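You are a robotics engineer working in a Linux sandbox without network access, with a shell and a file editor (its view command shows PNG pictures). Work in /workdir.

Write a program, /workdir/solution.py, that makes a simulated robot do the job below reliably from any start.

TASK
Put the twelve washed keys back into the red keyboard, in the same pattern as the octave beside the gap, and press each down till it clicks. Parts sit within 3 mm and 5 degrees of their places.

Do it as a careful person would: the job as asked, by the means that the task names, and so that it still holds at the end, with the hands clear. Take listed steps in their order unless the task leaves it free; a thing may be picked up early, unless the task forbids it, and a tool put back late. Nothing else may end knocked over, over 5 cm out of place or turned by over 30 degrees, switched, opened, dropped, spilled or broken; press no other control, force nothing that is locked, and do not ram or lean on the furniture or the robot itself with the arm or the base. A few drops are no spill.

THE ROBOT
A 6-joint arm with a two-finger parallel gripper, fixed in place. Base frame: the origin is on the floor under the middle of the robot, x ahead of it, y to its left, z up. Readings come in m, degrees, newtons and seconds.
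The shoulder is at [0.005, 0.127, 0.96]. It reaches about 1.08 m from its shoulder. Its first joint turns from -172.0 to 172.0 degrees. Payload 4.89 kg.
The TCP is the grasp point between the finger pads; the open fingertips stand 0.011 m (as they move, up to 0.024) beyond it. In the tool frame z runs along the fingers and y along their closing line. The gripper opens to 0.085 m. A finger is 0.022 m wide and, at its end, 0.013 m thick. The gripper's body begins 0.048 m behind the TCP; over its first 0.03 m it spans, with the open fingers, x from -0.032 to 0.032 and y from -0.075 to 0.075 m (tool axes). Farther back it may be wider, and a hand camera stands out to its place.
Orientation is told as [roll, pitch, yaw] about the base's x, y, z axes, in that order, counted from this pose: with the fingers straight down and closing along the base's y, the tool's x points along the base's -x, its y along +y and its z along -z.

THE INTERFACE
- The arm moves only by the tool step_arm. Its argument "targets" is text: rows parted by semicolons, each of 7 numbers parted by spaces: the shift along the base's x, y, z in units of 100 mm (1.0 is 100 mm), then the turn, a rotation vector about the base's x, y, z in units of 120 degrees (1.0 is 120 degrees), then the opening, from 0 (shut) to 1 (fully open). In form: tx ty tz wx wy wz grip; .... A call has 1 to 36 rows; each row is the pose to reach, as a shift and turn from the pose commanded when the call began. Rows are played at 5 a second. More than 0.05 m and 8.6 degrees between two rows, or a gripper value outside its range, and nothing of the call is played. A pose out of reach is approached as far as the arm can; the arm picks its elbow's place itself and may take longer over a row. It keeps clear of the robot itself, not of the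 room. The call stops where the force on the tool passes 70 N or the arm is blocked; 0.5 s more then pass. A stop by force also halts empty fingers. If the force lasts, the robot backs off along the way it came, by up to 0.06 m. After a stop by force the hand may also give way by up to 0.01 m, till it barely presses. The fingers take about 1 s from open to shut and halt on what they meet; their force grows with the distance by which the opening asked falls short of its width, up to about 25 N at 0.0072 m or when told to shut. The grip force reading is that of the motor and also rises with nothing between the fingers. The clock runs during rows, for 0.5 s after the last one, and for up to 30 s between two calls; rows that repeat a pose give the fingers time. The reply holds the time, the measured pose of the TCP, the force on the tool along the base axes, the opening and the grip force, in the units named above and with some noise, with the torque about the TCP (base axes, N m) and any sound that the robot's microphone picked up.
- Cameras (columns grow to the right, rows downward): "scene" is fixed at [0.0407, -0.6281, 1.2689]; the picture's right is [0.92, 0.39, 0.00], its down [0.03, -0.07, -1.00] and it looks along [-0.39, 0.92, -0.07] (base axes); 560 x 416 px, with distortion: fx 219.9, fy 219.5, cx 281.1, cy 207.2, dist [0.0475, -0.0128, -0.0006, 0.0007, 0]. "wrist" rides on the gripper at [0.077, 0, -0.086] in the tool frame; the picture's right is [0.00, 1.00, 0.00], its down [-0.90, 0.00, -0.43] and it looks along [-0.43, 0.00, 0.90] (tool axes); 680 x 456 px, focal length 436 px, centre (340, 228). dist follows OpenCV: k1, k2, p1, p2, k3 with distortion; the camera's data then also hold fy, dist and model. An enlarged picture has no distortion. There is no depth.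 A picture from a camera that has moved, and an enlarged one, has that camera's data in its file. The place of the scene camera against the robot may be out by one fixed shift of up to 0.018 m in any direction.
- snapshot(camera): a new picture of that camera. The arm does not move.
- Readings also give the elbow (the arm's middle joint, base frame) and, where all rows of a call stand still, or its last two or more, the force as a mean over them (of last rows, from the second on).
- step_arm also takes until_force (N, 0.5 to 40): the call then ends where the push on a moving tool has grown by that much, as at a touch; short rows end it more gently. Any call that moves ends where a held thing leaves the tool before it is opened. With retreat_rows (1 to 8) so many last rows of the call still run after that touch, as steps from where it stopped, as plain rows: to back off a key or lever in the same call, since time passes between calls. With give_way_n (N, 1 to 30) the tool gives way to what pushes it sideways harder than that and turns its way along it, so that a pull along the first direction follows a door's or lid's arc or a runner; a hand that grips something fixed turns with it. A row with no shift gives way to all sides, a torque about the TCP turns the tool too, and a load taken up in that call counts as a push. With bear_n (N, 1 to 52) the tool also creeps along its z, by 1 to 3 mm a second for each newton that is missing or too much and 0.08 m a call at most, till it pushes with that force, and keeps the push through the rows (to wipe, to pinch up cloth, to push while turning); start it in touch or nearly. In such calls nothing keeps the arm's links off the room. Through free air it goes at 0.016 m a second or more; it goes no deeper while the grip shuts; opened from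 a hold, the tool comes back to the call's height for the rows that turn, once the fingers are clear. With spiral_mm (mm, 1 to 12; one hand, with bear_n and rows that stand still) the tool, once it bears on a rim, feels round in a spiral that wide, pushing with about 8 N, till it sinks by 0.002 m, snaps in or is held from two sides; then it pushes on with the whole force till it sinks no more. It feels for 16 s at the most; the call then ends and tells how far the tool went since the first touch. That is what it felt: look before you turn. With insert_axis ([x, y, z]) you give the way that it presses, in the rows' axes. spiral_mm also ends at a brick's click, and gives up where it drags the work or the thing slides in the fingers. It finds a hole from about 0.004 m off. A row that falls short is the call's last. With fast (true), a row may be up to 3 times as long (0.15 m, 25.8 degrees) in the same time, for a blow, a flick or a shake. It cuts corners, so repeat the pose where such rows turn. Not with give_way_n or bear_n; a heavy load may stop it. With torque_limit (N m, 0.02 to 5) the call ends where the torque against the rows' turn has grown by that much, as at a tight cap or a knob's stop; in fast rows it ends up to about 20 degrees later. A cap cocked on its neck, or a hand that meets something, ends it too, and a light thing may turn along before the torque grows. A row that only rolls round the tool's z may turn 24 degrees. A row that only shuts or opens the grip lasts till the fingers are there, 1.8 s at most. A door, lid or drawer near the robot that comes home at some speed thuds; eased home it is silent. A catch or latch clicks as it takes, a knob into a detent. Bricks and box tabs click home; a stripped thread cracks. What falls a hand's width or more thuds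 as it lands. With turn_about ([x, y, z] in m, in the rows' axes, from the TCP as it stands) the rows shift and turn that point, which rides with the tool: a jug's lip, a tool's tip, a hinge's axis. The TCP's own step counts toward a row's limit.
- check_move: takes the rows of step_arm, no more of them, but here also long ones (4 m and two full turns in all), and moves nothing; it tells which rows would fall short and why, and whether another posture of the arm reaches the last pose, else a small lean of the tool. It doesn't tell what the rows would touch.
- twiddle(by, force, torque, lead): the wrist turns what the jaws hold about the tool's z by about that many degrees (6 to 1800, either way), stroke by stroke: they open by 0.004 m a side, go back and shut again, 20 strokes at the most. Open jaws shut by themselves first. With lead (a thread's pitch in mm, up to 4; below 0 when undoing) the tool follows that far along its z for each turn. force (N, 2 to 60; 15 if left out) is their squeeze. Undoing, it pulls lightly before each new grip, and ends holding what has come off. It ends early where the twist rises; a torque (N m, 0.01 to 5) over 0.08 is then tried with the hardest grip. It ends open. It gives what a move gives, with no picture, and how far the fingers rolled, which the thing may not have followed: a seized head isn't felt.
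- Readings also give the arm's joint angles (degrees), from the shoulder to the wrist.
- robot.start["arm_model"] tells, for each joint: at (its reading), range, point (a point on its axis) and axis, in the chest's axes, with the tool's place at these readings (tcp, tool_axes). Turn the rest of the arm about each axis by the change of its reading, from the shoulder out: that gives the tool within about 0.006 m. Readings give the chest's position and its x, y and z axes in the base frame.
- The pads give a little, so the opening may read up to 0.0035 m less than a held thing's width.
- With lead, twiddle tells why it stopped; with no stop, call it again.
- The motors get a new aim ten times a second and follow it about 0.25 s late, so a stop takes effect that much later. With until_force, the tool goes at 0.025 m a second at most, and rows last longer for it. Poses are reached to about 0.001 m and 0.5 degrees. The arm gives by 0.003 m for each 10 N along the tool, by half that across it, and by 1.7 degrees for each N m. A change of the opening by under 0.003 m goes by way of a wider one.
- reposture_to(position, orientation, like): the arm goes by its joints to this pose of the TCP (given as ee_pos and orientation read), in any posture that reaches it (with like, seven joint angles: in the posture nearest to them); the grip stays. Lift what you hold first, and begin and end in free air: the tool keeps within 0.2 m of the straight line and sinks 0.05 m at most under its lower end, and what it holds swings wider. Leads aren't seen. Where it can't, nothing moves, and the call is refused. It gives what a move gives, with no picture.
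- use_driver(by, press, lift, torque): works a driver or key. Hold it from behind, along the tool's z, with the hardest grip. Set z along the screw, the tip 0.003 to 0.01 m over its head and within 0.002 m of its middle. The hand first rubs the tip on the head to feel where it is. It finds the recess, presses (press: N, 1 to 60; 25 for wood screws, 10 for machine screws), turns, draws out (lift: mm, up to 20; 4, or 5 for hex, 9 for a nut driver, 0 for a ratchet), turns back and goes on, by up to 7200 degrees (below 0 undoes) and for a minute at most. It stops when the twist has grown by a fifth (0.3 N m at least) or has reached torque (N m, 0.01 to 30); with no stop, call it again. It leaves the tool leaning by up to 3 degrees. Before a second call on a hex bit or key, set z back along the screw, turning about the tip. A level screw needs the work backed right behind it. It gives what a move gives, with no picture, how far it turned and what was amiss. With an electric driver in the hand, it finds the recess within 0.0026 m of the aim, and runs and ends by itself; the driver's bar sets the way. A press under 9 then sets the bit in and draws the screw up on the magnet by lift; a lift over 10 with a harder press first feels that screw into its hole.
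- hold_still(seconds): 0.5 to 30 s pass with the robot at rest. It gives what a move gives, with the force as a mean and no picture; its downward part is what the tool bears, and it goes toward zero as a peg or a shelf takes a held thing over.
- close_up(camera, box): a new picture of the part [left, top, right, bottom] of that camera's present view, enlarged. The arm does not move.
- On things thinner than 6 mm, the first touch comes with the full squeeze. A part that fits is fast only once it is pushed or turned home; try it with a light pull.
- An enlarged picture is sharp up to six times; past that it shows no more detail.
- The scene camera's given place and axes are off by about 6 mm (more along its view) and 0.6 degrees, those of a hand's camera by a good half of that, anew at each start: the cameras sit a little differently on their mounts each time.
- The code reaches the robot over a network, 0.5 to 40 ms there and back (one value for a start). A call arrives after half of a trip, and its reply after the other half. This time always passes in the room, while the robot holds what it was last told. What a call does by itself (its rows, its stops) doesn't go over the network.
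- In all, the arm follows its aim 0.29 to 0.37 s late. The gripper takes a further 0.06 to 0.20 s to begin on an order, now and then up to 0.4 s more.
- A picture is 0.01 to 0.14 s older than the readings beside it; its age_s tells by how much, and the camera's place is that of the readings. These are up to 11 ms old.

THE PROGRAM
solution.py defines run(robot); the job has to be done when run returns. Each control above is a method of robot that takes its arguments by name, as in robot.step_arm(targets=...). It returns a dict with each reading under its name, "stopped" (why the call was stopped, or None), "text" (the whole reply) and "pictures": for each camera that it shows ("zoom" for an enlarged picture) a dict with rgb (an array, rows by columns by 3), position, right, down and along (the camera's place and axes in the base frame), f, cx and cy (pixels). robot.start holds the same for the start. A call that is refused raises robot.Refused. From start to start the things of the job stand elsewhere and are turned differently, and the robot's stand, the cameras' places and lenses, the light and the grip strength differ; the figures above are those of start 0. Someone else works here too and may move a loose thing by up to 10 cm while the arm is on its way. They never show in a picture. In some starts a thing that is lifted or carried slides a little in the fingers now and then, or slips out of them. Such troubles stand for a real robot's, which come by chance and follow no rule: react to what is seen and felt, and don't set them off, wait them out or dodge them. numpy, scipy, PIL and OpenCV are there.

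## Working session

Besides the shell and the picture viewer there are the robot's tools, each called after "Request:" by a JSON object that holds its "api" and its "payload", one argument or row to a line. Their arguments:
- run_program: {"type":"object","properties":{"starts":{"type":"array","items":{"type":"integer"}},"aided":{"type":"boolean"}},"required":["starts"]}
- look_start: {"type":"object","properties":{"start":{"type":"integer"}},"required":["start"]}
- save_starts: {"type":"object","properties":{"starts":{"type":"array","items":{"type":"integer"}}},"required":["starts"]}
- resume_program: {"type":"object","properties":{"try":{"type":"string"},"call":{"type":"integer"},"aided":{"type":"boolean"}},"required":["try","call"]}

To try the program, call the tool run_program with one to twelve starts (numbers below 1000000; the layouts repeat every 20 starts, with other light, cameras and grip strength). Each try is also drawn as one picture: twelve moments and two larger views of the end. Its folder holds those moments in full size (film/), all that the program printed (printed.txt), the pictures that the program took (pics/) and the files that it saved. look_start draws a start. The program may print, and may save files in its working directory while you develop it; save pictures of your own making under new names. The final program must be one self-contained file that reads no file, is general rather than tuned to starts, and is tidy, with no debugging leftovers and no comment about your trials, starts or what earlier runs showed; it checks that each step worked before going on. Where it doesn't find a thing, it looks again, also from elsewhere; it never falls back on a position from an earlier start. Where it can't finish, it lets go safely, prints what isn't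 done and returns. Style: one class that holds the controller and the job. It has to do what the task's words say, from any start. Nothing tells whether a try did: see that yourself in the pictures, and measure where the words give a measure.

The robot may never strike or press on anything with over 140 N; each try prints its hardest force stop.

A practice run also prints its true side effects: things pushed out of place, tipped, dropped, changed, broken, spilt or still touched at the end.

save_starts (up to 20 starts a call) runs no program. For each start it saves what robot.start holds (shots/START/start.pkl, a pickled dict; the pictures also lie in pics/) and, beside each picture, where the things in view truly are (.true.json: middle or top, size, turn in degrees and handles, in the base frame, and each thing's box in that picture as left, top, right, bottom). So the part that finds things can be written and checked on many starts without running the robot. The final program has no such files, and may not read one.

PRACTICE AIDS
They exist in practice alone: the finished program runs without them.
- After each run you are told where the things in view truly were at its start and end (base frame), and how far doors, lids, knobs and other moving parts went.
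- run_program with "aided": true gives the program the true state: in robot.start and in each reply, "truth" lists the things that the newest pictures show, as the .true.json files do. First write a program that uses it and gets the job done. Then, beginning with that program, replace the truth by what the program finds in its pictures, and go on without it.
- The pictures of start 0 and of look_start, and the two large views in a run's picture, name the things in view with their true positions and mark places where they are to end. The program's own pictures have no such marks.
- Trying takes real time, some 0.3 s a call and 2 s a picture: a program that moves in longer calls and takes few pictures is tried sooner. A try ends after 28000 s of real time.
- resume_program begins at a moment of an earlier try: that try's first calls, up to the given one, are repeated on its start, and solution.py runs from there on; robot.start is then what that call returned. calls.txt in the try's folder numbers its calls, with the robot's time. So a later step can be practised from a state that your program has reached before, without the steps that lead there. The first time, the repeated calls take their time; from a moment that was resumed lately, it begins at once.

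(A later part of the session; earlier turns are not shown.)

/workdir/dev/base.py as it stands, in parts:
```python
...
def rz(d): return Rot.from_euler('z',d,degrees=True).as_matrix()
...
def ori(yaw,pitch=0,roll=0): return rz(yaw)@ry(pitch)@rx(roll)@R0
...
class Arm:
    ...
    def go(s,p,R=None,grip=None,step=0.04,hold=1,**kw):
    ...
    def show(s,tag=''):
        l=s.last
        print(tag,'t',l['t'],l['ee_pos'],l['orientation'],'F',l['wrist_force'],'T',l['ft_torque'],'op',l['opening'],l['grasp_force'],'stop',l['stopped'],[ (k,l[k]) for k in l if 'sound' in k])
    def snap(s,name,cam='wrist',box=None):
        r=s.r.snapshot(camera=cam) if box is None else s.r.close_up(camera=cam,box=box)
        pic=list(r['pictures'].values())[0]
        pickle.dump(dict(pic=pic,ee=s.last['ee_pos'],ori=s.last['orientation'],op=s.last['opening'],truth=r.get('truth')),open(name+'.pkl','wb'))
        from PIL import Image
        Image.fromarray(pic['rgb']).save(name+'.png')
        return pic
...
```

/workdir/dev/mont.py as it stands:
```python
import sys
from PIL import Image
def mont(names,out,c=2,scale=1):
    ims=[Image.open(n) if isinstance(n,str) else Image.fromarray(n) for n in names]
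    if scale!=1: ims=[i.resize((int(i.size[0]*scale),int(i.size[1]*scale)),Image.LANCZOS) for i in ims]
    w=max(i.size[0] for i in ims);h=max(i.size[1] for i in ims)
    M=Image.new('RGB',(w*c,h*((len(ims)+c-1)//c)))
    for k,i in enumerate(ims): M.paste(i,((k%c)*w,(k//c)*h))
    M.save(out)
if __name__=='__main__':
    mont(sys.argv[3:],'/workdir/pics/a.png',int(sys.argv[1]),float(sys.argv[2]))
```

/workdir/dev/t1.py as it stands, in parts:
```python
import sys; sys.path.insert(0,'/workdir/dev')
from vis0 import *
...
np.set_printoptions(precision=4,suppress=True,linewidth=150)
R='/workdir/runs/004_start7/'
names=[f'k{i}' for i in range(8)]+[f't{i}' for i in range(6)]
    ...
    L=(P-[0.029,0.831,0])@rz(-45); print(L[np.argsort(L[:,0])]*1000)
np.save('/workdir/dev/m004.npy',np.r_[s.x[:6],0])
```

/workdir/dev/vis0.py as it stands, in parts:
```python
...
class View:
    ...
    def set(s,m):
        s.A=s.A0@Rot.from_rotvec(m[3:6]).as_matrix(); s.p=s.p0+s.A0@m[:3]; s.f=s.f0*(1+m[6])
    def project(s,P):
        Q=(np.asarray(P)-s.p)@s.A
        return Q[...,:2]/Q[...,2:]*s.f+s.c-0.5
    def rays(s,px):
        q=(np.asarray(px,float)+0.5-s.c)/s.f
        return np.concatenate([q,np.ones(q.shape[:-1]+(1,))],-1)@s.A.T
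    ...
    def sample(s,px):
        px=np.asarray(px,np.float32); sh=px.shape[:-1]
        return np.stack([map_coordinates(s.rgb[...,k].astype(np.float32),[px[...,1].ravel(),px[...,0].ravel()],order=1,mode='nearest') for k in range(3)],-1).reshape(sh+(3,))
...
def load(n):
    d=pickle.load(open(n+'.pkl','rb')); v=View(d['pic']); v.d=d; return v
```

```bash
cd /workdir; cat > dev/t2.py <<'EOF'
import sys; sys.path.insert(0,'/workdir/dev')
from vis0 import *
from base import rz
from mont import mont
np.set_printoptions(precision=2,suppress=True,linewidth=170)
R='/workdir/runs/004_start7/'; m=np.load('/workdir/dev/m004.npy')
def L(n):
    v=load(R+n); v.set(m); return v
B=rz(-45); 
yaw=-45+np.degrees(np.arctan2(77.751-75.901,305.42))
O=np.array([0.029,0.831,0])+B@np.array([184.98,-75.90,755.9])/1000; K=rz(yaw); O=O-K[:,0]*.1645
def ortho(v,O,K,u0,u1,v0,v1,z,s=6,grid=True):
    U,W=np.meshgrid(np.arange(u0,u1,1/s),np.arange(v1,v0,-1/s))
    P=O+(np.stack([U,W,0*U+z],-1)/1000)@K.T
    px=v.project(P).astype(np.float32)
    im=cv2.remap(v.rgb,px[...,0],px[...,1],cv2.INTER_CUBIC)
    if grid:
        for u in range(int(np.ceil(u0/10)*10),u1,10):
            cv2.line(im,(int((u-u0)*s),0),(int((u-u0)*s),8),(0,255,255),1); cv2.putText(im,str(u),(int((u-u0)*s)-8,20),0,.35,(0,255,255))
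        for w in range(int(np.ceil(v0/10)*10),v1,10):
            cv2.line(im,(0,int((v1-w)*s)),(8,int((v1-w)*s)),(0,255,255),1); cv2.putText(im,str(w),(10,int((v1-w)*s)+4),0,.35,(0,255,255))
    return im
def edges(v,O,K,a,b,half,thr=12,ch=None):
    # gradient peaks along a->b (mm), averaged over +-half
    a=np.array(a,float);b=np.array(b,float);n=int(np.linalg.norm(b-a)*10); t=np.linspace(0,1,n)[:,None]
    P=a+t*(b-a); S=np.mean([v.sample(v.project(O+((P+np.array(half)*k)/1000)@K.T)) for k in np.linspace(-1,1,9)],0)
    from scipy.ndimage import gaussian_filter1d as gf
    from scipy.signal import find_peaks
    g=gf(S,3,axis=0,order=1)*10; G=np.linalg.norm(g,axis=1)/1.73
    ax=np.argmax(abs(b-a))
    return [(round(float(P[i,ax]),1),int(g[i].mean())) for i in find_peaks(G,height=thr,prominence=thr/2)[0]]
def tri(obs,O,K):
    A=np.zeros((3,3));b=np.zeros(3)
    for n,px in obs:
        v=L(n); r=v.rays(px); r/=np.linalg.norm(r); M=np.eye(3)-np.outer(r,r);A+=M;b+=M@v.p
    return (np.linalg.solve(A,b)-O)@K*1000
if __name__=='__main__':
    v=L('t0')
    for nm,u in zip('GCBEAFD',range(250,520,44)):
        Ot=np.array([0.029,0.831,0])+B@np.array([u+.02,-118.7,743.85])/1000
        print(nm,'head',edges(v,Ot,B,(-16,22,0),(16,22,0),(0,5,0)),'tail',edges(v,Ot,B,(-16,80,0),(16,80,0),(0,20,0)))
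        print('   len',edges(v,Ot,B,(0,-25,0),(0,-10,0),(2,0,0)),edges(v,Ot,B,(0,100,0),(0,125,0),(2,0,0)),edges(v,Ot,B,(9.5,20,0),(9.5,45,0),(.5,0,0)),edges(v,Ot,B,(-9.5,20,0),(-9.5,45,0),(.5,0,0)))
    mont([ortho(L('k4'),O,K,-60,190,-30,175,0,5)],'/workdir/pics/a.png',1)
    v=L('k4')
    print('front',edges(v,O,K,(-15,5,-9),(160,5,-9),(0,3,0)))
    print('mid',edges(v,O,K,(-15,46,-9),(160,46,-9),(0,2,0)))
    print('rear',edges(v,O,K,(-15,107,-9),(160,107,-9),(0,2,0)))
    print('along',edges(v,O,K,(70.5,-25,-9),(70.5,180,-9),(1,0,0)))
    print('along',edges(v,O,K,(82,-25,-9),(82,180,-9),(1,0,0)))
    print('topC',edges(v,O,K,(164.5,-25,0),(164.5,180,0),(3,0,0)),edges(v,O,K,(145,60,0),(200,60,0),(0,10,0)))
    print('B',edges(v,O,K,(-75,20,0),(0,20,0),(0,4,0)))
EOF
python3 dev/t2.py
```

```text
G head [] tail []
   len [] [] [] []
C head [(-10.9, 94), (11.2, -65)] tail [(-7.4, 96), (4.5, -89), (11.7, -21)]
   len [(-23.4, -46), (-20.4, -13), (-17.7, 146), (-16.2, -12)] [(117.1, -91)] [(30.3, -92)] [(30.4, -83)]
B head [(-11.1, 102), (11.2, -64), (15.5, -12)] tail [(-11.0, 100), (2.3, -76), (7.0, -19)]
   len [(-23.5, -53), (-17.8, 129), (-16.2, -16)] [(117.2, -94)] [(29.9, -95), (32.6, -34)] []
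E head [(-10.8, 113), (11.4, -76)] tail [(-0.8, 112), (11.2, -69), (13.2, -29)]
   len [(-23.4, -64), (-17.8, 131)] [(117.0, -66)] [] [(30.3, -107)]
A head [(-10.9, 122), (11.3, -115)] tail [(-10.9, -12), (-2.0, 114), (11.2, -97)]
   len [(-23.3, -64), (-17.6, 148)] [(117.2, -106)] [] [(30.3, -87), (32.3, -28)]
F head [(-13.1, 41), (-10.9, 100), (11.2, -117)] tail [(-6.8, 27), (-4.3, 98), (7.7, -101)]
   len [(-23.2, -75), (-17.8, 122)] [(117.0, -105)] [(30.0, -98)] [(30.2, -123), (32.6, -32)]
D head [(-15.5, 19), (-11.0, 116), (11.1, -102)] tail [(-15.5, 15), (-11.3, 101), (0.8, -93)]
   len [(-23.4, -73), (-17.7, 133)] [(117.1, -49)] [(30.2, -113)] []
front [(-14.7, -13), (-12.0, -14), (-8.5, -12), (-3.8, 68), (6.1, -71), (8.9, 14), (18.2, 33), (27.3, -14), (29.6, -77), (31.3, 20), (41.8, 25), (43.1, 36), (52.9, -91), (54.1, 26), (66.8, 49), (76.3, -63), (88.5, 37), (90.4, 35), (97.7, -16), (99.8, -54), (110.4, -25), (111.8, 46), (114.0, 48), (121.4, -41), (123.1, -29), (133.1, -13), (135.2, 46), (137.3, 38), (144.9, -91), (146.5, -20), (156.4, 112), (159.6, -11)]
mid [(-8.7, -33), (6.8, 28), (8.5, 47), (12.9, -56), (34.8, 32), (36.6, 45), (38.4, -16), (40.8, -32), (42.1, -38), (76.0, 37), (78.1, 28), (82.0, -64), (97.9, -12), (102.8, 51), (105.0, 40), (108.8, -67), (124.0, -14), (127.4, -20), (129.5, 61), (132.0, 38), (133.8, -36), (135.5, -52), (153.2, 12), (156.2, 81)]
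rear [(-7.3, 30), (-1.1, -44), (6.8, 25), (8.6, 12), (12.9, -42), (20.7, 20), (22.5, 22), (27.0, -40), (34.6, 25), (36.6, 18), (41.0, -42), (48.8, 25), (55.1, -47), (62.3, 26), (67.4, 13), (68.7, -57), (75.8, 24), (78.1, 21), (80.6, 15), (82.1, -61), (89.1, 23), (91.7, 18), (94.1, 17), (95.4, -67), (102.7, 27), (105.1, 16), (108.8, -55), (116.1, 32), (120.9, 13), (122.2, -66), (129.6, 31), (132.1, 17), (135.5, -68), (142.9, 28), (145.7, 14), (147.2, -27), (148.8, -19), (150.1, 17), (156.3, 90)]
along [(-18.6, -32), (-13.2, 31), (-2.6, 44), (-0.8, 16), (10.5, -42), (12.8, -51), (18.0, 23), (115.1, -12), (125.3, 25), (126.5, -21)]
along [(-21.3, -13), (-18.2, -29), (-13.4, 29), (41.1, 35), (42.1, -12), (52.2, -33), (95.1, 20), (96.8, 24), (98.0, -15), (108.0, -34), (115.3, -15), (125.6, 13), (126.5, -13)]
topC [(-18.8, -39), (-17.5, 117), (-8.4, -91), (-5.0, -36), (-3.4, 24), (3.2, -25), (4.9, 39), (8.4, 90), (117.2, -58), (122.8, 23), (123.9, -19), (154.3, 36), (161.2, -34), (166.9, 19)] [(153.4, 103), (175.6, -136), (179.2, 30), (195.0, 21)]
B [(-59.1, -103), (-57.7, 92), (-35.6, -127), (-34.1, 109), (-12.2, -77), (-8.4, -13), (-5.7, -19)]
```

View /workdir/pics/a.png

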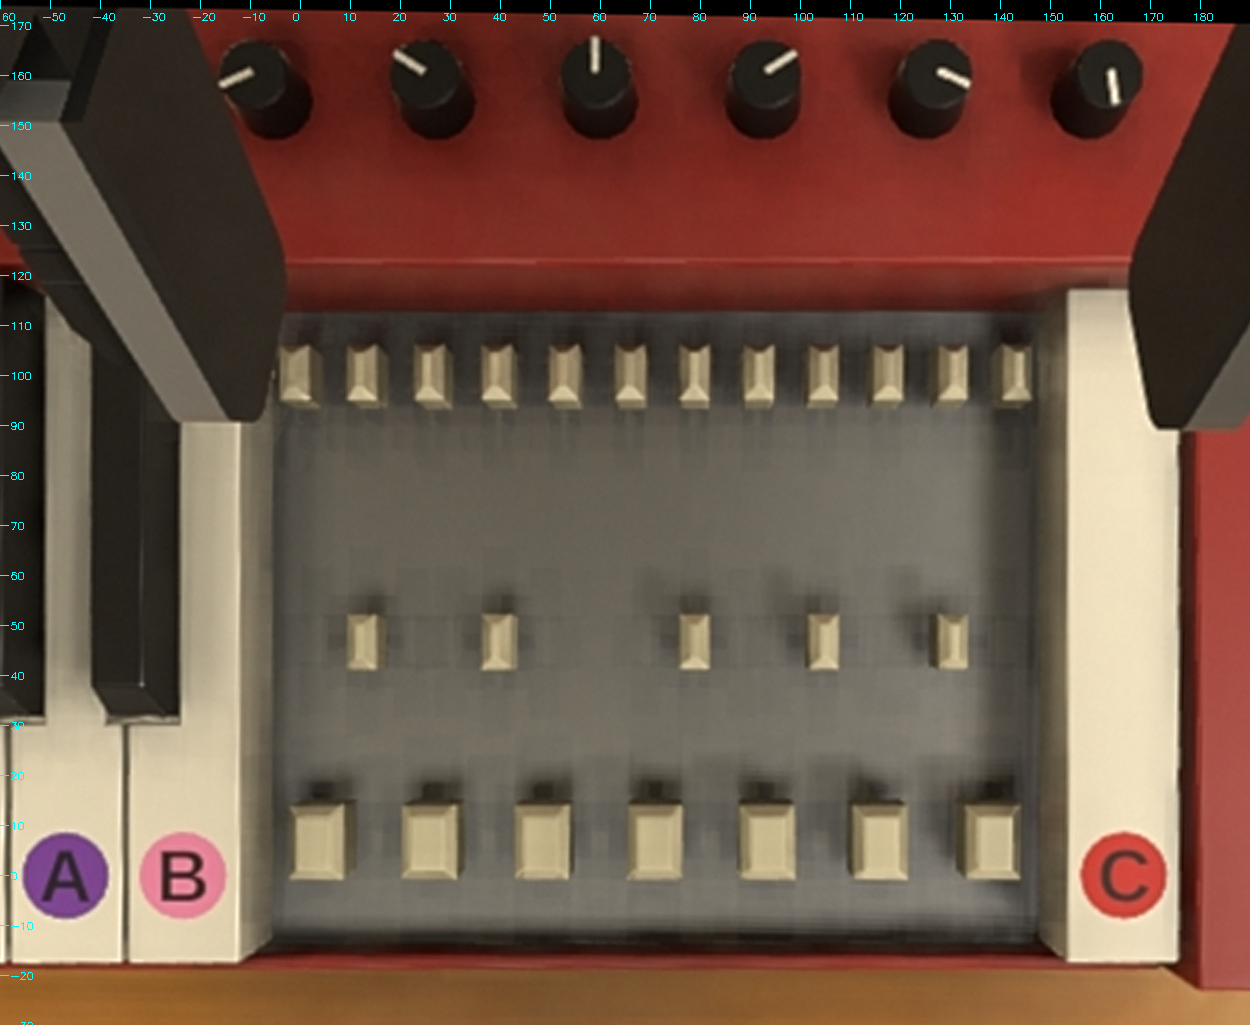

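```bash
cd /workdir; cat >> dev/base.py <<'EOF'
def settle(a,p,R,tol=.0002,n=4,tag=''):
    for i in range(n):
        a.go(p,R)
        e=np.array(p)-a.p; w=Rot.from_matrix(R@a.R.T).as_rotvec(degrees=True)
        if tag: print(tag,i,np.round(e*1000,1),np.round(w,2))
        if abs(e).max()<=tol and abs(w).max()<.11: break
def tr(a,name):
    for t in a.last['truth']:
        if t['name']==name: print('   truth',t['name'],t['centre'],t['yaw'],t['tilt'],t['foot_top_z'])
B=rz(-45); KY=-45+np.degrees(np.arctan2(77.751-75.901,305.42))
KK=rz(KY); KO=np.array([0.029,0.831,0])+B@np.array([184.98,-75.90,756])/1000-KK[:,0]*.1645
def traydot(n): return np.array([0.029,0.831,0])+B@np.array([294.02+44*'GCBEAFD'.index(n),-118.7,744])/1000
EOF
cat dev/base.py > solution.py; cat >> solution.py <<'EOF'
def run(robot):
    a=Arm(robot)
    def rep(tag):
        a.show(tag); x=[l for l in a.last['text'].split('\n') if not l.startswith(('t:','ee_','orient','wrist','ft_','opening','grasp','joint','elbow','chest'))]
        if x: print('   ',x)
    # feel the fingertips on the top C key... on the table
    T=traydot('C'); R=ori(45)
    p=T+B@[0,-.045,0]; p[2]=.76
    a.go(p+[0,0,.05],R,grip=0); 
    settle(a,p,R,tag='s')
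    a.go(p-[0,0,.025],R,step=.001,until_force=3); rep('table')
    a.go(a.p,hold=3); rep('table')
    a.go(p+[0,0,.04],R,grip=.034/.085)
    g=T+B@[0,.018,0]+[0,0,.0233-.007]
    settle(a,g+[0,0,.02],R,tag='pre'); a.snap('pre')
    settle(a,g,R,tag='g'); rep('g')
    a.go(a.p,grip=0,hold=4); rep('shut'); a.snap('shut')
    a.go(g+[0,0,.07],R); rep('lift'); a.snap('lift'); tr(a,'red dot key')
    R=ori(KY+90); q=KO+KK@[0,.018,0]+[0,0,.0233-.007]
    a.go(q+[0,0,.06],R)
    settle(a,q+[0,0,.025],R,tag='over'); a.snap('over'); tr(a,'red dot key')
    for h in (.016,.014,.012,.011,.010,.009,.008,.007,.006):
        a.go(q+[0,0,h],R,step=.002,until_force=5,hold=2); rep('down %g'%h)
        if a.last['stopped']: break
    a.snap('down'); tr(a,'red dot key')
    a.go(a.p+[0,0,.0005],grip=.029/.085,hold=4); rep('open'); a.snap('open'); tr(a,'red dot key')
    a.go(a.p+[0,0,.03]); a.go(a.p,grip=0); a.snap('up'); tr(a,'red dot key')
    q=KO+KK@[-.004,.05,0]+[0,0,.024]
    settle(a,q+[0,0,.015],R)
    a.go(q-[0,0,.003],R,step=.001,until_force=3); rep('touch')
    for i in range(12):
        a.go(a.p-[0,0,.001],R,hold=2); rep('press')
        if a.last['wrist_force'][2]>35: break
    a.go(a.p+[0,0,.04]); a.snap('end'); tr(a,'red dot key')
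EOF
```

```text
(no output)
```

Request:
{"api": "run_program", "payload": {
  "starts": [7],
  "aided": true
}}

```text
start 7: the program ran to its end; ended at 67 s after 53 calls; force stops 0; side effects: none; picture: runs/005_start7/film.png
truly, at the start (base frame, m): practice keyboard middle [0.029, 0.831, 0.75], turned -45.0 degrees; red dot key middle [0.22, 0.542, 0.734], turned -45.0 degrees; orange dot key middle [0.375, 0.387, 0.734], turned -45.0 degrees; yellow dot key middle [0.282, 0.48, 0.734], turned -45.0 degrees; green dot key middle [0.344, 0.418, 0.734], turned -45.0 degrees; blue dot key middle [0.189, 0.573, 0.734], turned -45.0 degrees; purple dot key middle [0.313, 0.449, 0.734], turned -45.0 degrees; pink dot key middle [0.251, 0.511, 0.734], turned -45.0 degrees; black key middle [0.288, 0.641, 0.739], turned -45.0 degrees; black key middle [0.327, 0.602, 0.739], turned -45.0 degrees; black key middle [0.366, 0.564, 0.739], turned -45.0 degrees; black key middle [0.404, 0.525, 0.739], turned -45.0 degrees; black key middle [0.443, 0.486, 0.739], turned -45.0 degrees; drying tray middle [0.315, 0.513, 0.726], turned -45.0 degrees; keyboard leaflet middle [0.223, 0.947, 0.853], turned -44.0 degrees
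truly, at the end (base frame, m): practice keyboard middle [0.029, 0.831, 0.75], turned -45.0 degrees; red dot key middle [0.025, 0.797, 0.746], turned -45.0 degrees; orange dot key middle [0.375, 0.387, 0.734], turned -45.0 degrees; yellow dot key middle [0.282, 0.48, 0.734], turned -45.0 degrees; green dot key middle [0.344, 0.418, 0.734], turned -45.0 degrees; blue dot key middle [0.189, 0.573, 0.734], turned -45.0 degrees; purple dot key middle [0.313, 0.449, 0.734], turned -45.0 degrees; pink dot key middle [0.251, 0.511, 0.734], turned -45.0 degrees; black key middle [0.288, 0.641, 0.739], turned -45.0 degrees; black key middle [0.327, 0.602, 0.739], turned -45.0 degrees; black key middle [0.366, 0.564, 0.739], turned -45.0 degrees; black key middle [0.404, 0.525, 0.739], turned -45.0 degrees; black key middle [0.443, 0.486, 0.739], turned -45.0 degrees; keyboard leaflet middle [0.223, 0.947, 0.853], turned -44.0 degrees; drying tray middle [0.315, 0.513, 0.726], turned -45.0 degrees
3, 0.8006, 0.7799] [-0.4, 0.1, 45.1] F [0.3, 0.0, 0.3] T [0.0, 0.01, -0.03] op 0.0003 17.9 stop stopped in row 19: the force on the tool changed by as much as was asked; the commanded pose now lies on the row's line, as far along as the tool got []
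    ['heard: snap', "stopped in row 19: the force on the tool changed by as much as was asked; the commanded pose now lies on the row's line, as far along as the tool got"]
press t 51.3 [0.0214, 0.8003, 0.7799] [0.3, -0.1, 45.7] F [0.0, -0.8, 3.3] T [0.0, -0.03, -0.03] op 0.0003 23.0 stop None []
    ['mean force: [0.62, 0.2, 3.19]']
press t 52.6 [0.0214, 0.8006, 0.7799] [0.0, 0.3, 45.2] F [0.8, -0.6, 4.1] T [-0.02, -0.06, 0.02] op 0.0003 18.3 stop None []
    ['mean force: [0.3, -0.03, 4.45]']
press t 53.9 [0.0213, 0.8004, 0.7799] [0.3, -0.1, 45.2] F [0.4, -0.9, 6.9] T [-0.06, -0.02, -0.01] op 0.0003 22.7 stop None []
    ['mean force: [0.27, -0.43, 6.84]']
press t 55.1 [0.0212, 0.8006, 0.7799] [-0.3, 0.0, 45.6] F [-1.3, -1.8, 8.7] T [-0.07, -0.06, -0.03] op 0.0003 18.3 stop None []
    ['mean force: [-0.2, -1.93, 7.61]']
press t 56.4 [0.0212, 0.8006, 0.7798] [-0.3, 0.0, 45.6] F [0.5, -2.7, 10.0] T [-0.11, -0.04, 0.0] op 0.0003 17.6 stop None []
    ['mean force: [-0.1, -2.69, 9.87]']
press t 57.7 [0.0213, 0.8007, 0.7799] [0.1, 0.1, 45.2] F [0.4, -2.6, 12.1] T [-0.13, -0.07, 0.05] op 0.0003 18.4 stop None []
    ['mean force: [0.28, -2.84, 11.91]']
press t 59.0 [0.0212, 0.8006, 0.7799] [0.2, -0.2, 45.2] F [1.2, -3.5, 13.5] T [-0.14, -0.09, -0.03] op 0.0003 18.2 stop None []
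    ['mean force: [-0.33, -3.35, 13.87]']
press t 60.2 [0.0212, 0.8008, 0.7798] [-0.1, 0.1, 45.2] F [0.2, -4.3, 14.9] T [-0.15, -0.07, -0.03] op 0.0003 18.0 stop None []
    ['mean force: [-0.01, -4.1, 15.43]']
press t 61.5 [0.0212, 0.8008, 0.7798] [-0.1, 0.1, 45.2] F [-1.0, -6.1, 17.6] T [-0.18, -0.04, 0.03] op 0.0003 18.5 stop None []
    ['mean force: [-0.17, -5.19, 17.14]']
press t 62.8 [0.0211, 0.8006, 0.7797] [0.1, -0.3, 45.6] F [-1.1, -4.8, 20.9] T [-0.25, -0.03, -0.03] op 0.0003 18.2 stop None []
    ['mean force: [-0.39, -4.67, 19.96]']
press t 64.1 [0.0212, 0.8009, 0.7797] [0.1, 0.0, 45.4] F [-0.7, -5.6, 20.1] T [-0.08, -0.13, -0.02] op 0.0003 17.9 stop None []
    ['mean force: [-0.29, -5.84, 21.1]']
press t 65.3 [0.0212, 0.8009, 0.7797] [0.1, 0.0, 45.4] F [-0.1, -6.6, 23.7] T [-0.28, 0.1, -0.06] op 0.0003 18.2 stop None []
    ['mean force: [-0.12, -6.17, 23.19]']
   truth red dot key [0.025, 0.797, 0.746] -45.0 0 [0.736, 0.756]
```

```bash
cd /workdir/runs/005_start7; cut -c1-190 printed.txt | head -64; python3 /workdir/dev/mont.py 3 0.75 pre.png lift.png over.png down.png open.png end.png
```

```text
s 0 [-0.2 -0.5 -0.8] [-0.07 -0.35  0.  ]
s 1 [-0.1 -0.8  0.1] [0.   0.14 0.  ]
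s 2 [0.2 0.2 0.1] [0.   0.14 0.  ]
s 3 [0.2 0.2 0.2] [0.   0.14 0.  ]
table t 10.8 [0.1516, 0.4773, 0.7439] [0.3, 0.2, 45.0] F [0.3, -0.5, 1.1] T [0.02, 0.02, 0.01] op 0.0001 22.1 stop stopped in row 18: the force on the tool changed by as much as was asked; t
    ["stopped in row 18: the force on the tool changed by as much as was asked; the commanded pose now lies on the row's line, as far along as the tool got"]
table t 12.3 [0.1516, 0.4772, 0.7439] [0.3, 0.2, 45.0] F [-0.5, 0.6, 0.6] T [0.01, 0.02, 0.01] op 0.0001 21.9 stop None []
    ['mean force: [0.04, 0.15, 0.14]']
pre 0 [0.7 0.5 1. ] [0.14 0.14 0.  ]
pre 1 [-0.5 -0.4 -0.5] [0.07 0.07 0.  ]
pre 2 [ 0.1 -0.6 -0.4] [-0.07 -0.35  0.  ]
pre 3 [ 0.3 -0.6 -0.4] [0.14 0.14 0.  ]
g 0 [-0.4  0.2  0.1] [0.07 0.07 0.  ]
g 1 [ 0.5 -0.   0.2] [0.07 0.07 0.  ]
g 2 [ 0.3 -0.   0.1] [-0.07 -0.35  0.  ]
g 3 [-0.4  0.2  0.3] [0.   0.14 0.  ]
g t 22.7 [0.1972, 0.5206, 0.76] [-0.1, -0.1, 45.0] F [-0.4, -0.5, -0.3] T [-0.01, 0.02, 0.01] op 0.034 0.1 stop None []
shut t 24.8 [0.1972, 0.5206, 0.76] [-0.1, 0.0, 45.0] F [0.7, 0.3, 0.2] T [-0.03, 0.01, 0.0] op 0.0227 27.9 stop None []
    ['mean force: [-0.16, 0.02, 0.16]']
lift t 26.3 [0.196, 0.5207, 0.8313] [-0.1, -0.3, 45.0] F [-0.2, 0.1, 0.9] T [0.0, 0.04, -0.01] op 0.0227 28.0 stop None []
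   truth red dot key [0.218, 0.543, 0.806] -45.0 0 [0.795, 0.816]
over 0 [-0.6  1.   0.6] [ 0.   -0.14  0.35]
over 1 [ 0.4 -0.2 -0.1] [ 0.   -0.14 -0.15]
over 2 [ 0.4 -0.2  0. ] [ 0.   -0.14 -0.15]
over 3 [-0.8  0.1  0. ] [ 0.21  0.36 -0.15]
   truth red dot key [0.025, 0.797, 0.771] -45.0 0 [0.761, 0.781]
down 0.016 t 35.6 [0.0021, 0.7747, 0.7911] [0.3, 0.0, 45.1] F [-0.3, -0.3, -0.3] T [-0.03, -0.01, 0.0] op 0.0227 27.7 stop stopped in row 6: the force on the tool changed by as much as was a
    ["stopped in row 6: the force on the tool changed by as much as was asked; the commanded pose now lies on the row's line, as far along as the tool got"]
   truth red dot key [0.024, 0.797, 0.765] -45.0 0 [0.755, 0.775]
open t 38.0 [0.002, 0.7747, 0.7911] [0.3, -0.1, 45.1] F [-0.4, -0.6, 0.0] T [0.0, -0.02, 0.0] op 0.0291 0.2 stop None []
    ['mean force: [-0.12, -0.2, 0.22]']
   truth red dot key [0.024, 0.797, 0.747] -45.0 1 [0.736, 0.759]
   truth red dot key [0.024, 0.797, 0.747] -45.0 1 [0.736, 0.759]
touch t 50.0 [0.0213, 0.8006, 0.7799] [-0.4, 0.1, 45.1] F [0.3, 0.0, 0.3] T [0.0, 0.01, -0.03] op 0.0003 17.9 stop stopped in row 19: the force on the tool changed by as much as was asked; t
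    ['heard: snap', "stopped in row 19: the force on the tool changed by as much as was asked; the commanded pose now lies on the row's line, as far along as the tool got"]
press t 51.3 [0.0214, 0.8003, 0.7799] [0.3, -0.1, 45.7] F [0.0, -0.8, 3.3] T [0.0, -0.03, -0.03] op 0.0003 23.0 stop None []
    ['mean force: [0.62, 0.2, 3.19]']
press t 52.6 [0.0214, 0.8006, 0.7799] [0.0, 0.3, 45.2] F [0.8, -0.6, 4.1] T [-0.02, -0.06, 0.02] op 0.0003 18.3 stop None []
    ['mean force: [0.3, -0.03, 4.45]']
press t 53.9 [0.0213, 0.8004, 0.7799] [0.3, -0.1, 45.2] F [0.4, -0.9, 6.9] T [-0.06, -0.02, -0.01] op 0.0003 22.7 stop None []
    ['mean force: [0.27, -0.43, 6.84]']
press t 55.1 [0.0212, 0.8006, 0.7799] [-0.3, 0.0, 45.6] F [-1.3, -1.8, 8.7] T [-0.07, -0.06, -0.03] op 0.0003 18.3 stop None []
    ['mean force: [-0.2, -1.93, 7.61]']
press t 56.4 [0.0212, 0.8006, 0.7798] [-0.3, 0.0, 45.6] F [0.5, -2.7, 10.0] T [-0.11, -0.04, 0.0] op 0.0003 17.6 stop None []
    ['mean force: [-0.1, -2.69, 9.87]']
press t 57.7 [0.0213, 0.8007, 0.7799] [0.1, 0.1, 45.2] F [0.4, -2.6, 12.1] T [-0.13, -0.07, 0.05] op 0.0003 18.4 stop None []
    ['mean force: [0.28, -2.84, 11.91]']
press t 59.0 [0.0212, 0.8006, 0.7799] [0.2, -0.2, 45.2] F [1.2, -3.5, 13.5] T [-0.14, -0.09, -0.03] op 0.0003 18.2 stop None []
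    ['mean force: [-0.33, -3.35, 13.87]']
press t 60.2 [0.0212, 0.8008, 0.7798] [-0.1, 0.1, 45.2] F [0.2, -4.3, 14.9] T [-0.15, -0.07, -0.03] op 0.0003 18.0 stop None []
    ['mean force: [-0.01, -4.1, 15.43]']
press t 61.5 [0.0212, 0.8008, 0.7798] [-0.1, 0.1, 45.2] F [-1.0, -6.1, 17.6] T [-0.18, -0.04, 0.03] op 0.0003 18.5 stop None []
    ['mean force: [-0.17, -5.19, 17.14]']
press t 62.8 [0.0211, 0.8006, 0.7797] [0.1, -0.3, 45.6] F [-1.1, -4.8, 20.9] T [-0.25, -0.03, -0.03] op 0.0003 18.2 stop None []
    ['mean force: [-0.39, -4.67, 19.96]']
press t 64.1 [0.0212, 0.8009, 0.7797] [0.1, 0.0, 45.4] F [-0.7, -5.6, 20.1] T [-0.08, -0.13, -0.02] op 0.0003 17.9 stop None []
    ['mean force: [-0.29, -5.84, 21.1]']
press t 65.3 [0.0212, 0.8009, 0.7797] [0.1, 0.0, 45.4] F [-0.1, -6.6, 23.7] T [-0.28, 0.1, -0.06] op 0.0003 18.2 stop None []
    ['mean force: [-0.12, -6.17, 23.19]']
   truth red dot key [0.025, 0.797, 0.746] -45.0 0 [0.736, 0.756]
```

View /workdir/pics/a.png

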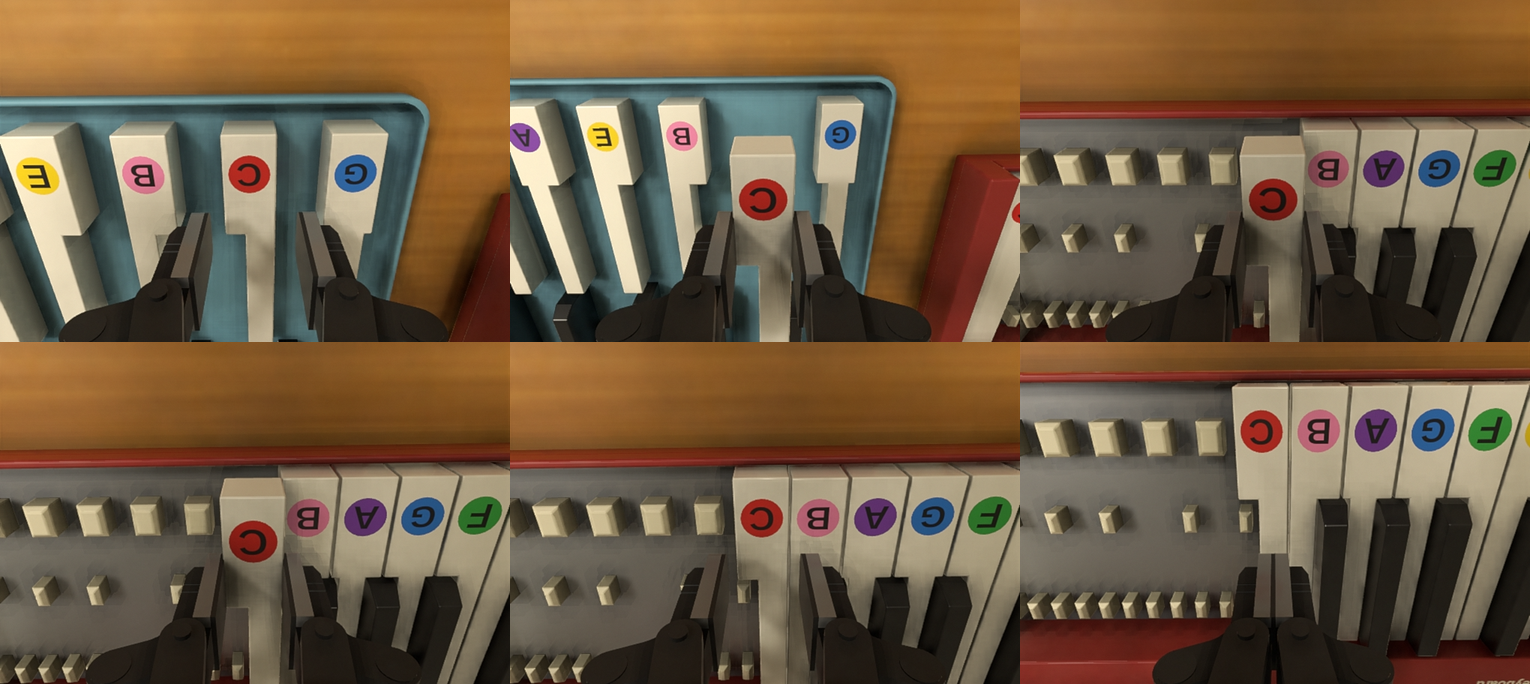

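```bash
cd /workdir; cat dev/base.py > solution.py; cat >> solution.py <<'EOF'
def run(robot):
    a=Arm(robot)
    R=ori(KY+90); q=KO+KK@[0,.018,0]+[0,0,.0233-.007]
    print('q',q)
    a.go(q+[0,0,.06],R,grip=.3)
    def raw(d,w,n=1,h=1,tag='',**kw):
        rows=[list(np.array(d)/100*min(k,n)/n)+list(np.array(w)/120*min(k,n)/n)+[a.grip] for k in range(1,n+1+h)]
        a.last=robot.step_arm(targets=';'.join(' '.join('%.6f'%v for v in r) for r in rows),**kw)
        l=a.last; print(tag,np.round((a.p-q)*1000,1),l['orientation'],l['joint angles'],l['t'])
    for i in range(4): raw([0,0,0],[0,0,0],tag='zero')
    for i in range(2):
        a.last=robot.hold_still(seconds=1); print('hold',np.round((a.p-q)*1000,1),a.last['orientation'])
    for i in range(10): raw([.2,0,0],[0,0,0],tag='x+')
    for i in range(6): raw([-.2,0,0],[0,0,0],tag='x-')
    for i in range(8): raw([0,0,0],[0,0,.1],tag='w+')
    for i in range(8): raw([0,0,0],[0,0,-.1],tag='w-')
    for i in range(10): raw([0,0,-2],[0,0,0],tag='z-')
    for i in range(4): raw([0,0,-2],[0,0,0],n=4,h=6,tag='z-slow')
EOF
```

```text
(no output)
```

Request:
{"api": "run_program", "payload": {
  "starts": [7]
}}

```text
start 7: the program ran to its end; ended at 66 s after 53 calls; force stops 0; side effects: none; picture: runs/006_start7/film.png
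truly, at the start (base frame, m): practice keyboard middle [0.029, 0.831, 0.75], turned -45.0 degrees; red dot key middle [0.22, 0.542, 0.734], turned -45.0 degrees; orange dot key middle [0.375, 0.387, 0.734], turned -45.0 degrees; yellow dot key middle [0.282, 0.48, 0.734], turned -45.0 degrees; green dot key middle [0.344, 0.418, 0.734], turned -45.0 degrees; blue dot key middle [0.189, 0.573, 0.734], turned -45.0 degrees; purple dot key middle [0.313, 0.449, 0.734], turned -45.0 degrees; pink dot key middle [0.251, 0.511, 0.734], turned -45.0 degrees; black key middle [0.288, 0.641, 0.739], turned -45.0 degrees; black key middle [0.327, 0.602, 0.739], turned -45.0 degrees; black key middle [0.366, 0.564, 0.739], turned -45.0 degrees; black key middle [0.404, 0.525, 0.739], turned -45.0 degrees; black key middle [0.443, 0.486, 0.739], turned -45.0 degrees; drying tray middle [0.315, 0.513, 0.726], turned -45.0 degrees; keyboard leaflet middle [0.223, 0.947, 0.853], turned -44.0 degrees
truly, at the end (base frame, m): practice keyboard middle [0.029, 0.831, 0.75], turned -45.0 degrees; red dot key middle [0.22, 0.542, 0.734], turned -45.0 degrees; orange dot key middle [0.375, 0.387, 0.734], turned -45.0 degrees; yellow dot key middle [0.282, 0.48, 0.734], turned -45.0 degrees; green dot key middle [0.344, 0.418, 0.734], turned -45.0 degrees; blue dot key middle [0.189, 0.573, 0.734], turned -45.0 degrees; purple dot key middle [0.313, 0.449, 0.734], turned -45.0 degrees; pink dot key middle [0.251, 0.511, 0.734], turned -45.0 degrees; black key middle [0.288, 0.641, 0.739], turned -45.0 degrees; black key middle [0.327, 0.602, 0.739], turned -45.0 degrees; black key middle [0.366, 0.564, 0.739], turned -45.0 degrees; black key middle [0.404, 0.525, 0.739], turned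 -45.0 degrees; black key middle [0.443, 0.486, 0.739], turned -45.0 degrees; keyboard leaflet middle [0.223, 0.947, 0.853], turned -44.0 degrees; drying tray middle [0.315, 0.513, 0.726], turned -45.0 degrees
[84.4, 47.5, 0.0, 68.6, 116.1, 90.1, 39.0] 29.2
w+ [ 0.7 -0.3 60.4] [-0.1, -0.1, 45.8] [84.4, 47.5, 0.0, 68.6, 116.1, 90.1, 38.5] 30.3
w+ [ 0.8 -0.3 60.4] [-0.1, -0.1, 45.8] [84.3, 47.5, 0.0, 68.6, 116.1, 90.1, 38.5] 31.4
w+ [ 0.8 -0.3 60.4] [-0.1, -0.1, 45.8] [84.4, 47.5, 0.0, 68.6, 116.1, 90.1, 38.5] 32.4
w+ [ 0.7 -0.3 60.4] [-0.1, -0.1, 45.8] [84.4, 47.5, 0.0, 68.6, 116.1, 90.1, 38.5] 33.5
w+ [ 0.8 -0.3 60.4] [-0.1, -0.1, 45.8] [84.3, 47.5, 0.0, 68.6, 116.1, 90.1, 38.5] 34.6
w+ [ 0.8 -0.2 60.5] [-0.1, -0.1, 46.3] [84.4, 47.5, 0.0, 68.6, 116.1, 90.1, 38.0] 35.6
w- [ 0.8 -0.3 60.4] [-0.1, -0.1, 46.3] [84.4, 47.5, 0.0, 68.6, 116.1, 90.1, 38.0] 36.7
w- [ 0.8 -0.2 60.5] [-0.1, -0.1, 45.8] [84.4, 47.5, 0.0, 68.6, 116.1, 90.1, 38.5] 37.8
w- [ 0.8 -0.2 60.5] [-0.1, -0.1, 45.8] [84.4, 47.5, 0.0, 68.6, 116.1, 90.1, 38.5] 38.9
w- [ 0.8 -0.2 60.5] [-0.1, -0.1, 45.8] [84.4, 47.5, 0.0, 68.6, 116.1, 90.1, 38.5] 40.0
w- [ 0.8 -0.2 60.5] [-0.1, -0.1, 45.8] [84.4, 47.5, 0.0, 68.6, 116.1, 90.1, 38.5] 41.0
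w- [ 0.8 -0.2 60.5] [-0.1, -0.1, 45.8] [84.4, 47.5, 0.0, 68.6, 116.1, 90.1, 38.5] 42.1
w- [ 0.8 -0.2 60.5] [-0.1, -0.1, 45.3] [84.4, 47.5, 0.0, 68.6, 116.1, 90.1, 39.0] 43.2
w- [ 0.8 -0.4 59.7] [-0.1, -0.1, 45.3] [84.4, 47.5, 0.0, 68.6, 116.1, 90.1, 39.0] 44.2
z- [ 0.8 -0.2 57.8] [-0.1, -0.1, 45.3] [84.3, 47.7, 0.0, 68.7, 116.3, 90.1, 39.0] 45.3
z- [ 0.9 -0.1 55.7] [-0.1, -0.1, 45.3] [84.3, 47.8, 0.0, 68.8, 116.5, 90.1, 39.0] 46.4
z- [ 0.8 -0.1 53.8] [-0.1, -0.1, 45.3] [84.3, 47.9, 0.0, 68.9, 116.8, 90.1, 39.0] 47.5
z- [ 0.7 -0.2 52. ] [-0.1, -0.1, 45.3] [84.4, 48.1, 0.0, 68.9, 117.0, 90.1, 39.0] 48.6
z- [ 0.9 -0.2 49.6] [-0.1, -0.1, 45.3] [84.4, 48.2, 0.0, 69.0, 117.2, 90.1, 39.0] 49.6
z- [ 0.8 -0.  48. ] [-0.1, -0.1, 45.3] [84.4, 48.3, 0.0, 69.1, 117.4, 90.1, 39.0] 50.7
z- [ 0.6 -0.2 45.8] [-0.1, -0.1, 45.3] [84.4, 48.4, 0.0, 69.2, 117.6, 90.1, 39.0] 51.8
z- [ 0.9 -0.2 43.9] [-0.1, -0.1, 45.3] [84.3, 48.6, 0.0, 69.2, 117.8, 90.1, 39.0] 52.9
z- [ 0.7 -0.3 41.9] [-0.1, -0.1, 45.3] [84.4, 48.7, 0.0, 69.3, 118.0, 90.1, 39.0] 53.9
z- [ 0.8 -0.  40. ] [-0.1, -0.1, 45.3] [84.3, 48.8, 0.0, 69.4, 118.2, 90.1, 39.0] 55.0
z-slow [ 0.8 -0.3 38.4] [-0.1, -0.1, 45.3] [84.3, 49.0, 0.0, 69.4, 118.4, 90.1, 39.0] 57.7
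z-slow [ 0.7 -0.1 36.4] [-0.1, -0.1, 45.3] [84.3, 49.1, 0.0, 69.5, 118.6, 90.1, 39.0] 60.4
z-slow [ 0.7 -0.3 33.8] [-0.1, -0.1, 45.3] [84.3, 49.3, 0.0, 69.6, 118.8, 90.1, 39.0] 63.0
z-slow [ 0.6 -0.4 32.9] [-0.1, -0.1, 45.3] [84.3, 49.3, 0.0, 69.6, 119.0, 90.1, 39.0] 65.7
```

```bash
cd /workdir/runs/006_start7; cat printed.txt
```

```text
q [0.00176031 0.77494714 0.7723    ]
zero [-0.4 -0.2 60.3] [-0.1, -0.1, 45.3] [84.4, 47.5, 0.0, 68.5, 116.0, 90.1, 39.1] 3.6
zero [-0.5 -0.2 60.3] [-0.1, -0.1, 45.3] [84.4, 47.5, 0.0, 68.5, 116.0, 90.1, 39.1] 4.7
zero [-0.4 -0.2 60.3] [-0.1, -0.1, 45.3] [84.4, 47.5, 0.0, 68.5, 116.0, 90.1, 39.1] 5.7
zero [-0.4 -0.2 60.3] [-0.1, -0.1, 45.3] [84.4, 47.5, 0.0, 68.5, 116.0, 90.1, 39.1] 6.8
hold [-0.4 -0.2 60.3] [-0.1, -0.1, 45.3]
hold [-0.5 -0.2 60.3] [-0.1, -0.1, 45.3]
x+ [-0.4 -0.2 60.3] [-0.1, -0.1, 45.3] [84.4, 47.5, 0.0, 68.5, 116.0, 90.1, 39.1] 10.9
x+ [-0.4 -0.2 60.3] [-0.1, -0.1, 45.3] [84.4, 47.5, 0.0, 68.5, 116.0, 90.1, 39.1] 12.0
x+ [ 0.8 -0.1 60.4] [-0.1, -0.1, 45.3] [84.3, 47.5, 0.0, 68.6, 116.1, 90.1, 39.0] 13.1
x+ [ 0.7 -0.1 60.3] [-0.1, -0.1, 45.3] [84.4, 47.5, 0.0, 68.6, 116.1, 90.1, 39.0] 14.2
x+ [ 0.8 -0.1 60.3] [-0.1, -0.1, 45.3] [84.4, 47.5, 0.0, 68.6, 116.1, 90.1, 39.0] 15.2
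x+ [ 0.7 -0.1 60.3] [-0.1, -0.1, 45.3] [84.4, 47.5, 0.0, 68.6, 116.1, 90.1, 39.0] 16.3
x+ [ 2.1  0.5 60.2] [-0.1, -0.1, 45.3] [84.3, 47.6, 0.0, 68.4, 116.0, 90.1, 38.9] 17.4
x+ [ 2.1  0.5 60.3] [-0.1, -0.1, 45.3] [84.3, 47.6, 0.0, 68.5, 116.0, 90.1, 38.9] 18.5
x+ [ 2.1  0.5 60.3] [-0.1, -0.1, 45.3] [84.3, 47.6, 0.0, 68.5, 116.0, 90.1, 38.9] 19.5
x+ [ 2.1  0.5 60.3] [-0.1, -0.1, 45.3] [84.3, 47.6, 0.0, 68.4, 116.0, 90.1, 38.9] 20.6
x- [ 2.1  0.5 60.3] [-0.1, -0.1, 45.3] [84.3, 47.6, 0.0, 68.4, 116.0, 90.1, 38.9] 21.7
x- [ 2.1  0.5 60.3] [-0.1, -0.1, 45.3] [84.3, 47.6, 0.0, 68.4, 116.0, 90.1, 38.9] 22.8
x- [ 0.7 -0.3 60.4] [-0.1, -0.1, 45.3] [84.4, 47.5, 0.0, 68.6, 116.1, 90.1, 39.0] 23.8
x- [ 0.8 -0.3 60.4] [-0.1, -0.1, 45.3] [84.3, 47.5, 0.0, 68.6, 116.1, 90.1, 39.0] 24.9
x- [ 0.8 -0.3 60.4] [-0.1, -0.1, 45.3] [84.4, 47.5, 0.0, 68.6, 116.1, 90.1, 39.0] 26.0
x- [ 0.8 -0.3 60.4] [-0.1, -0.1, 45.3] [84.4, 47.5, 0.0, 68.6, 116.1, 90.1, 39.0] 27.1
w+ [ 0.8 -0.3 60.4] [-0.1, -0.1, 45.3] [84.3, 47.5, 0.0, 68.6, 116.1, 90.1, 39.0] 28.1
w+ [ 0.8 -0.3 60.4] [-0.1, -0.1, 45.3] [84.4, 47.5, 0.0, 68.6, 116.1, 90.1, 39.0] 29.2
w+ [ 0.7 -0.3 60.4] [-0.1, -0.1, 45.8] [84.4, 47.5, 0.0, 68.6, 116.1, 90.1, 38.5] 30.3
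w+ [ 0.8 -0.3 60.4] [-0.1, -0.1, 45.8] [84.3, 47.5, 0.0, 68.6, 116.1, 90.1, 38.5] 31.4
w+ [ 0.8 -0.3 60.4] [-0.1, -0.1, 45.8] [84.4, 47.5, 0.0, 68.6, 116.1, 90.1, 38.5] 32.4
w+ [ 0.7 -0.3 60.4] [-0.1, -0.1, 45.8] [84.4, 47.5, 0.0, 68.6, 116.1, 90.1, 38.5] 33.5
w+ [ 0.8 -0.3 60.4] [-0.1, -0.1, 45.8] [84.3, 47.5, 0.0, 68.6, 116.1, 90.1, 38.5] 34.6
w+ [ 0.8 -0.2 60.5] [-0.1, -0.1, 46.3] [84.4, 47.5, 0.0, 68.6, 116.1, 90.1, 38.0] 35.6
w- [ 0.8 -0.3 60.4] [-0.1, -0.1, 46.3] [84.4, 47.5, 0.0, 68.6, 116.1, 90.1, 38.0] 36.7
w- [ 0.8 -0.2 60.5] [-0.1, -0.1, 45.8] [84.4, 47.5, 0.0, 68.6, 116.1, 90.1, 38.5] 37.8
w- [ 0.8 -0.2 60.5] [-0.1, -0.1, 45.8] [84.4, 47.5, 0.0, 68.6, 116.1, 90.1, 38.5] 38.9
w- [ 0.8 -0.2 60.5] [-0.1, -0.1, 45.8] [84.4, 47.5, 0.0, 68.6, 116.1, 90.1, 38.5] 40.0
w- [ 0.8 -0.2 60.5] [-0.1, -0.1, 45.8] [84.4, 47.5, 0.0, 68.6, 116.1, 90.1, 38.5] 41.0
w- [ 0.8 -0.2 60.5] [-0.1, -0.1, 45.8] [84.4, 47.5, 0.0, 68.6, 116.1, 90.1, 38.5] 42.1
w- [ 0.8 -0.2 60.5] [-0.1, -0.1, 45.3] [84.4, 47.5, 0.0, 68.6, 116.1, 90.1, 39.0] 43.2
w- [ 0.8 -0.4 59.7] [-0.1, -0.1, 45.3] [84.4, 47.5, 0.0, 68.6, 116.1, 90.1, 39.0] 44.2
z- [ 0.8 -0.2 57.8] [-0.1, -0.1, 45.3] [84.3, 47.7, 0.0, 68.7, 116.3, 90.1, 39.0] 45.3
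z- [ 0.9 -0.1 55.7] [-0.1, -0.1, 45.3] [84.3, 47.8, 0.0, 68.8, 116.5, 90.1, 39.0] 46.4
z- [ 0.8 -0.1 53.8] [-0.1, -0.1, 45.3] [84.3, 47.9, 0.0, 68.9, 116.8, 90.1, 39.0] 47.5
z- [ 0.7 -0.2 52. ] [-0.1, -0.1, 45.3] [84.4, 48.1, 0.0, 68.9, 117.0, 90.1, 39.0] 48.6
z- [ 0.9 -0.2 49.6] [-0.1, -0.1, 45.3] [84.4, 48.2, 0.0, 69.0, 117.2, 90.1, 39.0] 49.6
z- [ 0.8 -0.  48. ] [-0.1, -0.1, 45.3] [84.4, 48.3, 0.0, 69.1, 117.4, 90.1, 39.0] 50.7
z- [ 0.6 -0.2 45.8] [-0.1, -0.1, 45.3] [84.4, 48.4, 0.0, 69.2, 117.6, 90.1, 39.0] 51.8
z- [ 0.9 -0.2 43.9] [-0.1, -0.1, 45.3] [84.3, 48.6, 0.0, 69.2, 117.8, 90.1, 39.0] 52.9
z- [ 0.7 -0.3 41.9] [-0.1, -0.1, 45.3] [84.4, 48.7, 0.0, 69.3, 118.0, 90.1, 39.0] 53.9
z- [ 0.8 -0.  40. ] [-0.1, -0.1, 45.3] [84.3, 48.8, 0.0, 69.4, 118.2, 90.1, 39.0] 55.0
z-slow [ 0.8 -0.3 38.4] [-0.1, -0.1, 45.3] [84.3, 49.0, 0.0, 69.4, 118.4, 90.1, 39.0] 57.7
z-slow [ 0.7 -0.1 36.4] [-0.1, -0.1, 45.3] [84.3, 49.1, 0.0, 69.5, 118.6, 90.1, 39.0] 60.4
z-slow [ 0.7 -0.3 33.8] [-0.1, -0.1, 45.3] [84.3, 49.3, 0.0, 69.6, 118.8, 90.1, 39.0] 63.0
z-slow [ 0.6 -0.4 32.9] [-0.1, -0.1, 45.3] [84.3, 49.3, 0.0, 69.6, 119.0, 90.1, 39.0] 65.7
```

```bash
cd /workdir; cat dev/base.py > solution.py; cat >> solution.py <<'EOF'
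def run(robot):
    a=Arm(robot)
    R=ori(KY+90); q=KO+KK@[0,.018,0]+[0,0,.0233-.007]+[0,0,.06]
    a.go(q,R,grip=.3)
    def raw(d,w,n=1,h=1,tag='',**kw):
        rows=[list(np.array(d)/100*min(k,n)/n)+list(np.array(w)/120*min(k,n)/n)+[a.grip] for k in range(1,n+1+h)]
        a.last=robot.step_arm(targets=';'.join(' '.join('%.6f'%v for v in r) for r in rows),**kw)
    rng=np.random.default_rng(0); c=np.zeros(3); log=[]
    for i in range(60):
        t=rng.uniform(-3,3,3); raw(t-c,[0,0,0]); c=t; log.append(np.r_[c,(a.p-q)*1000,a.last['orientation']])
    for i in range(30):
        t=rng.uniform(-3,3,3); raw(t-c+[0,0,8],[0,0,0],h=0); raw([0,0,-8],[0,0,0]); c=t; log.append(np.r_[c,(a.p-q)*1000,a.last['orientation']])
    np.save('log.npy',log)
    for i in range(6):
        t=q+rng.uniform(-3,3,3)/1000; y=45+i*.13
        a.last=robot.reposture_to(position=list(t),orientation=[0,0,y]); print('rep',np.round((a.p-t)*1000,1),y,a.last['orientation'],a.last['t'],a.last['joint angles'])
        raw([0,0,-4],[0,0,0]); print('   then',np.round((a.p-t)*1000,1),a.last['orientation'])
EOF
```

```text
(no output)
```

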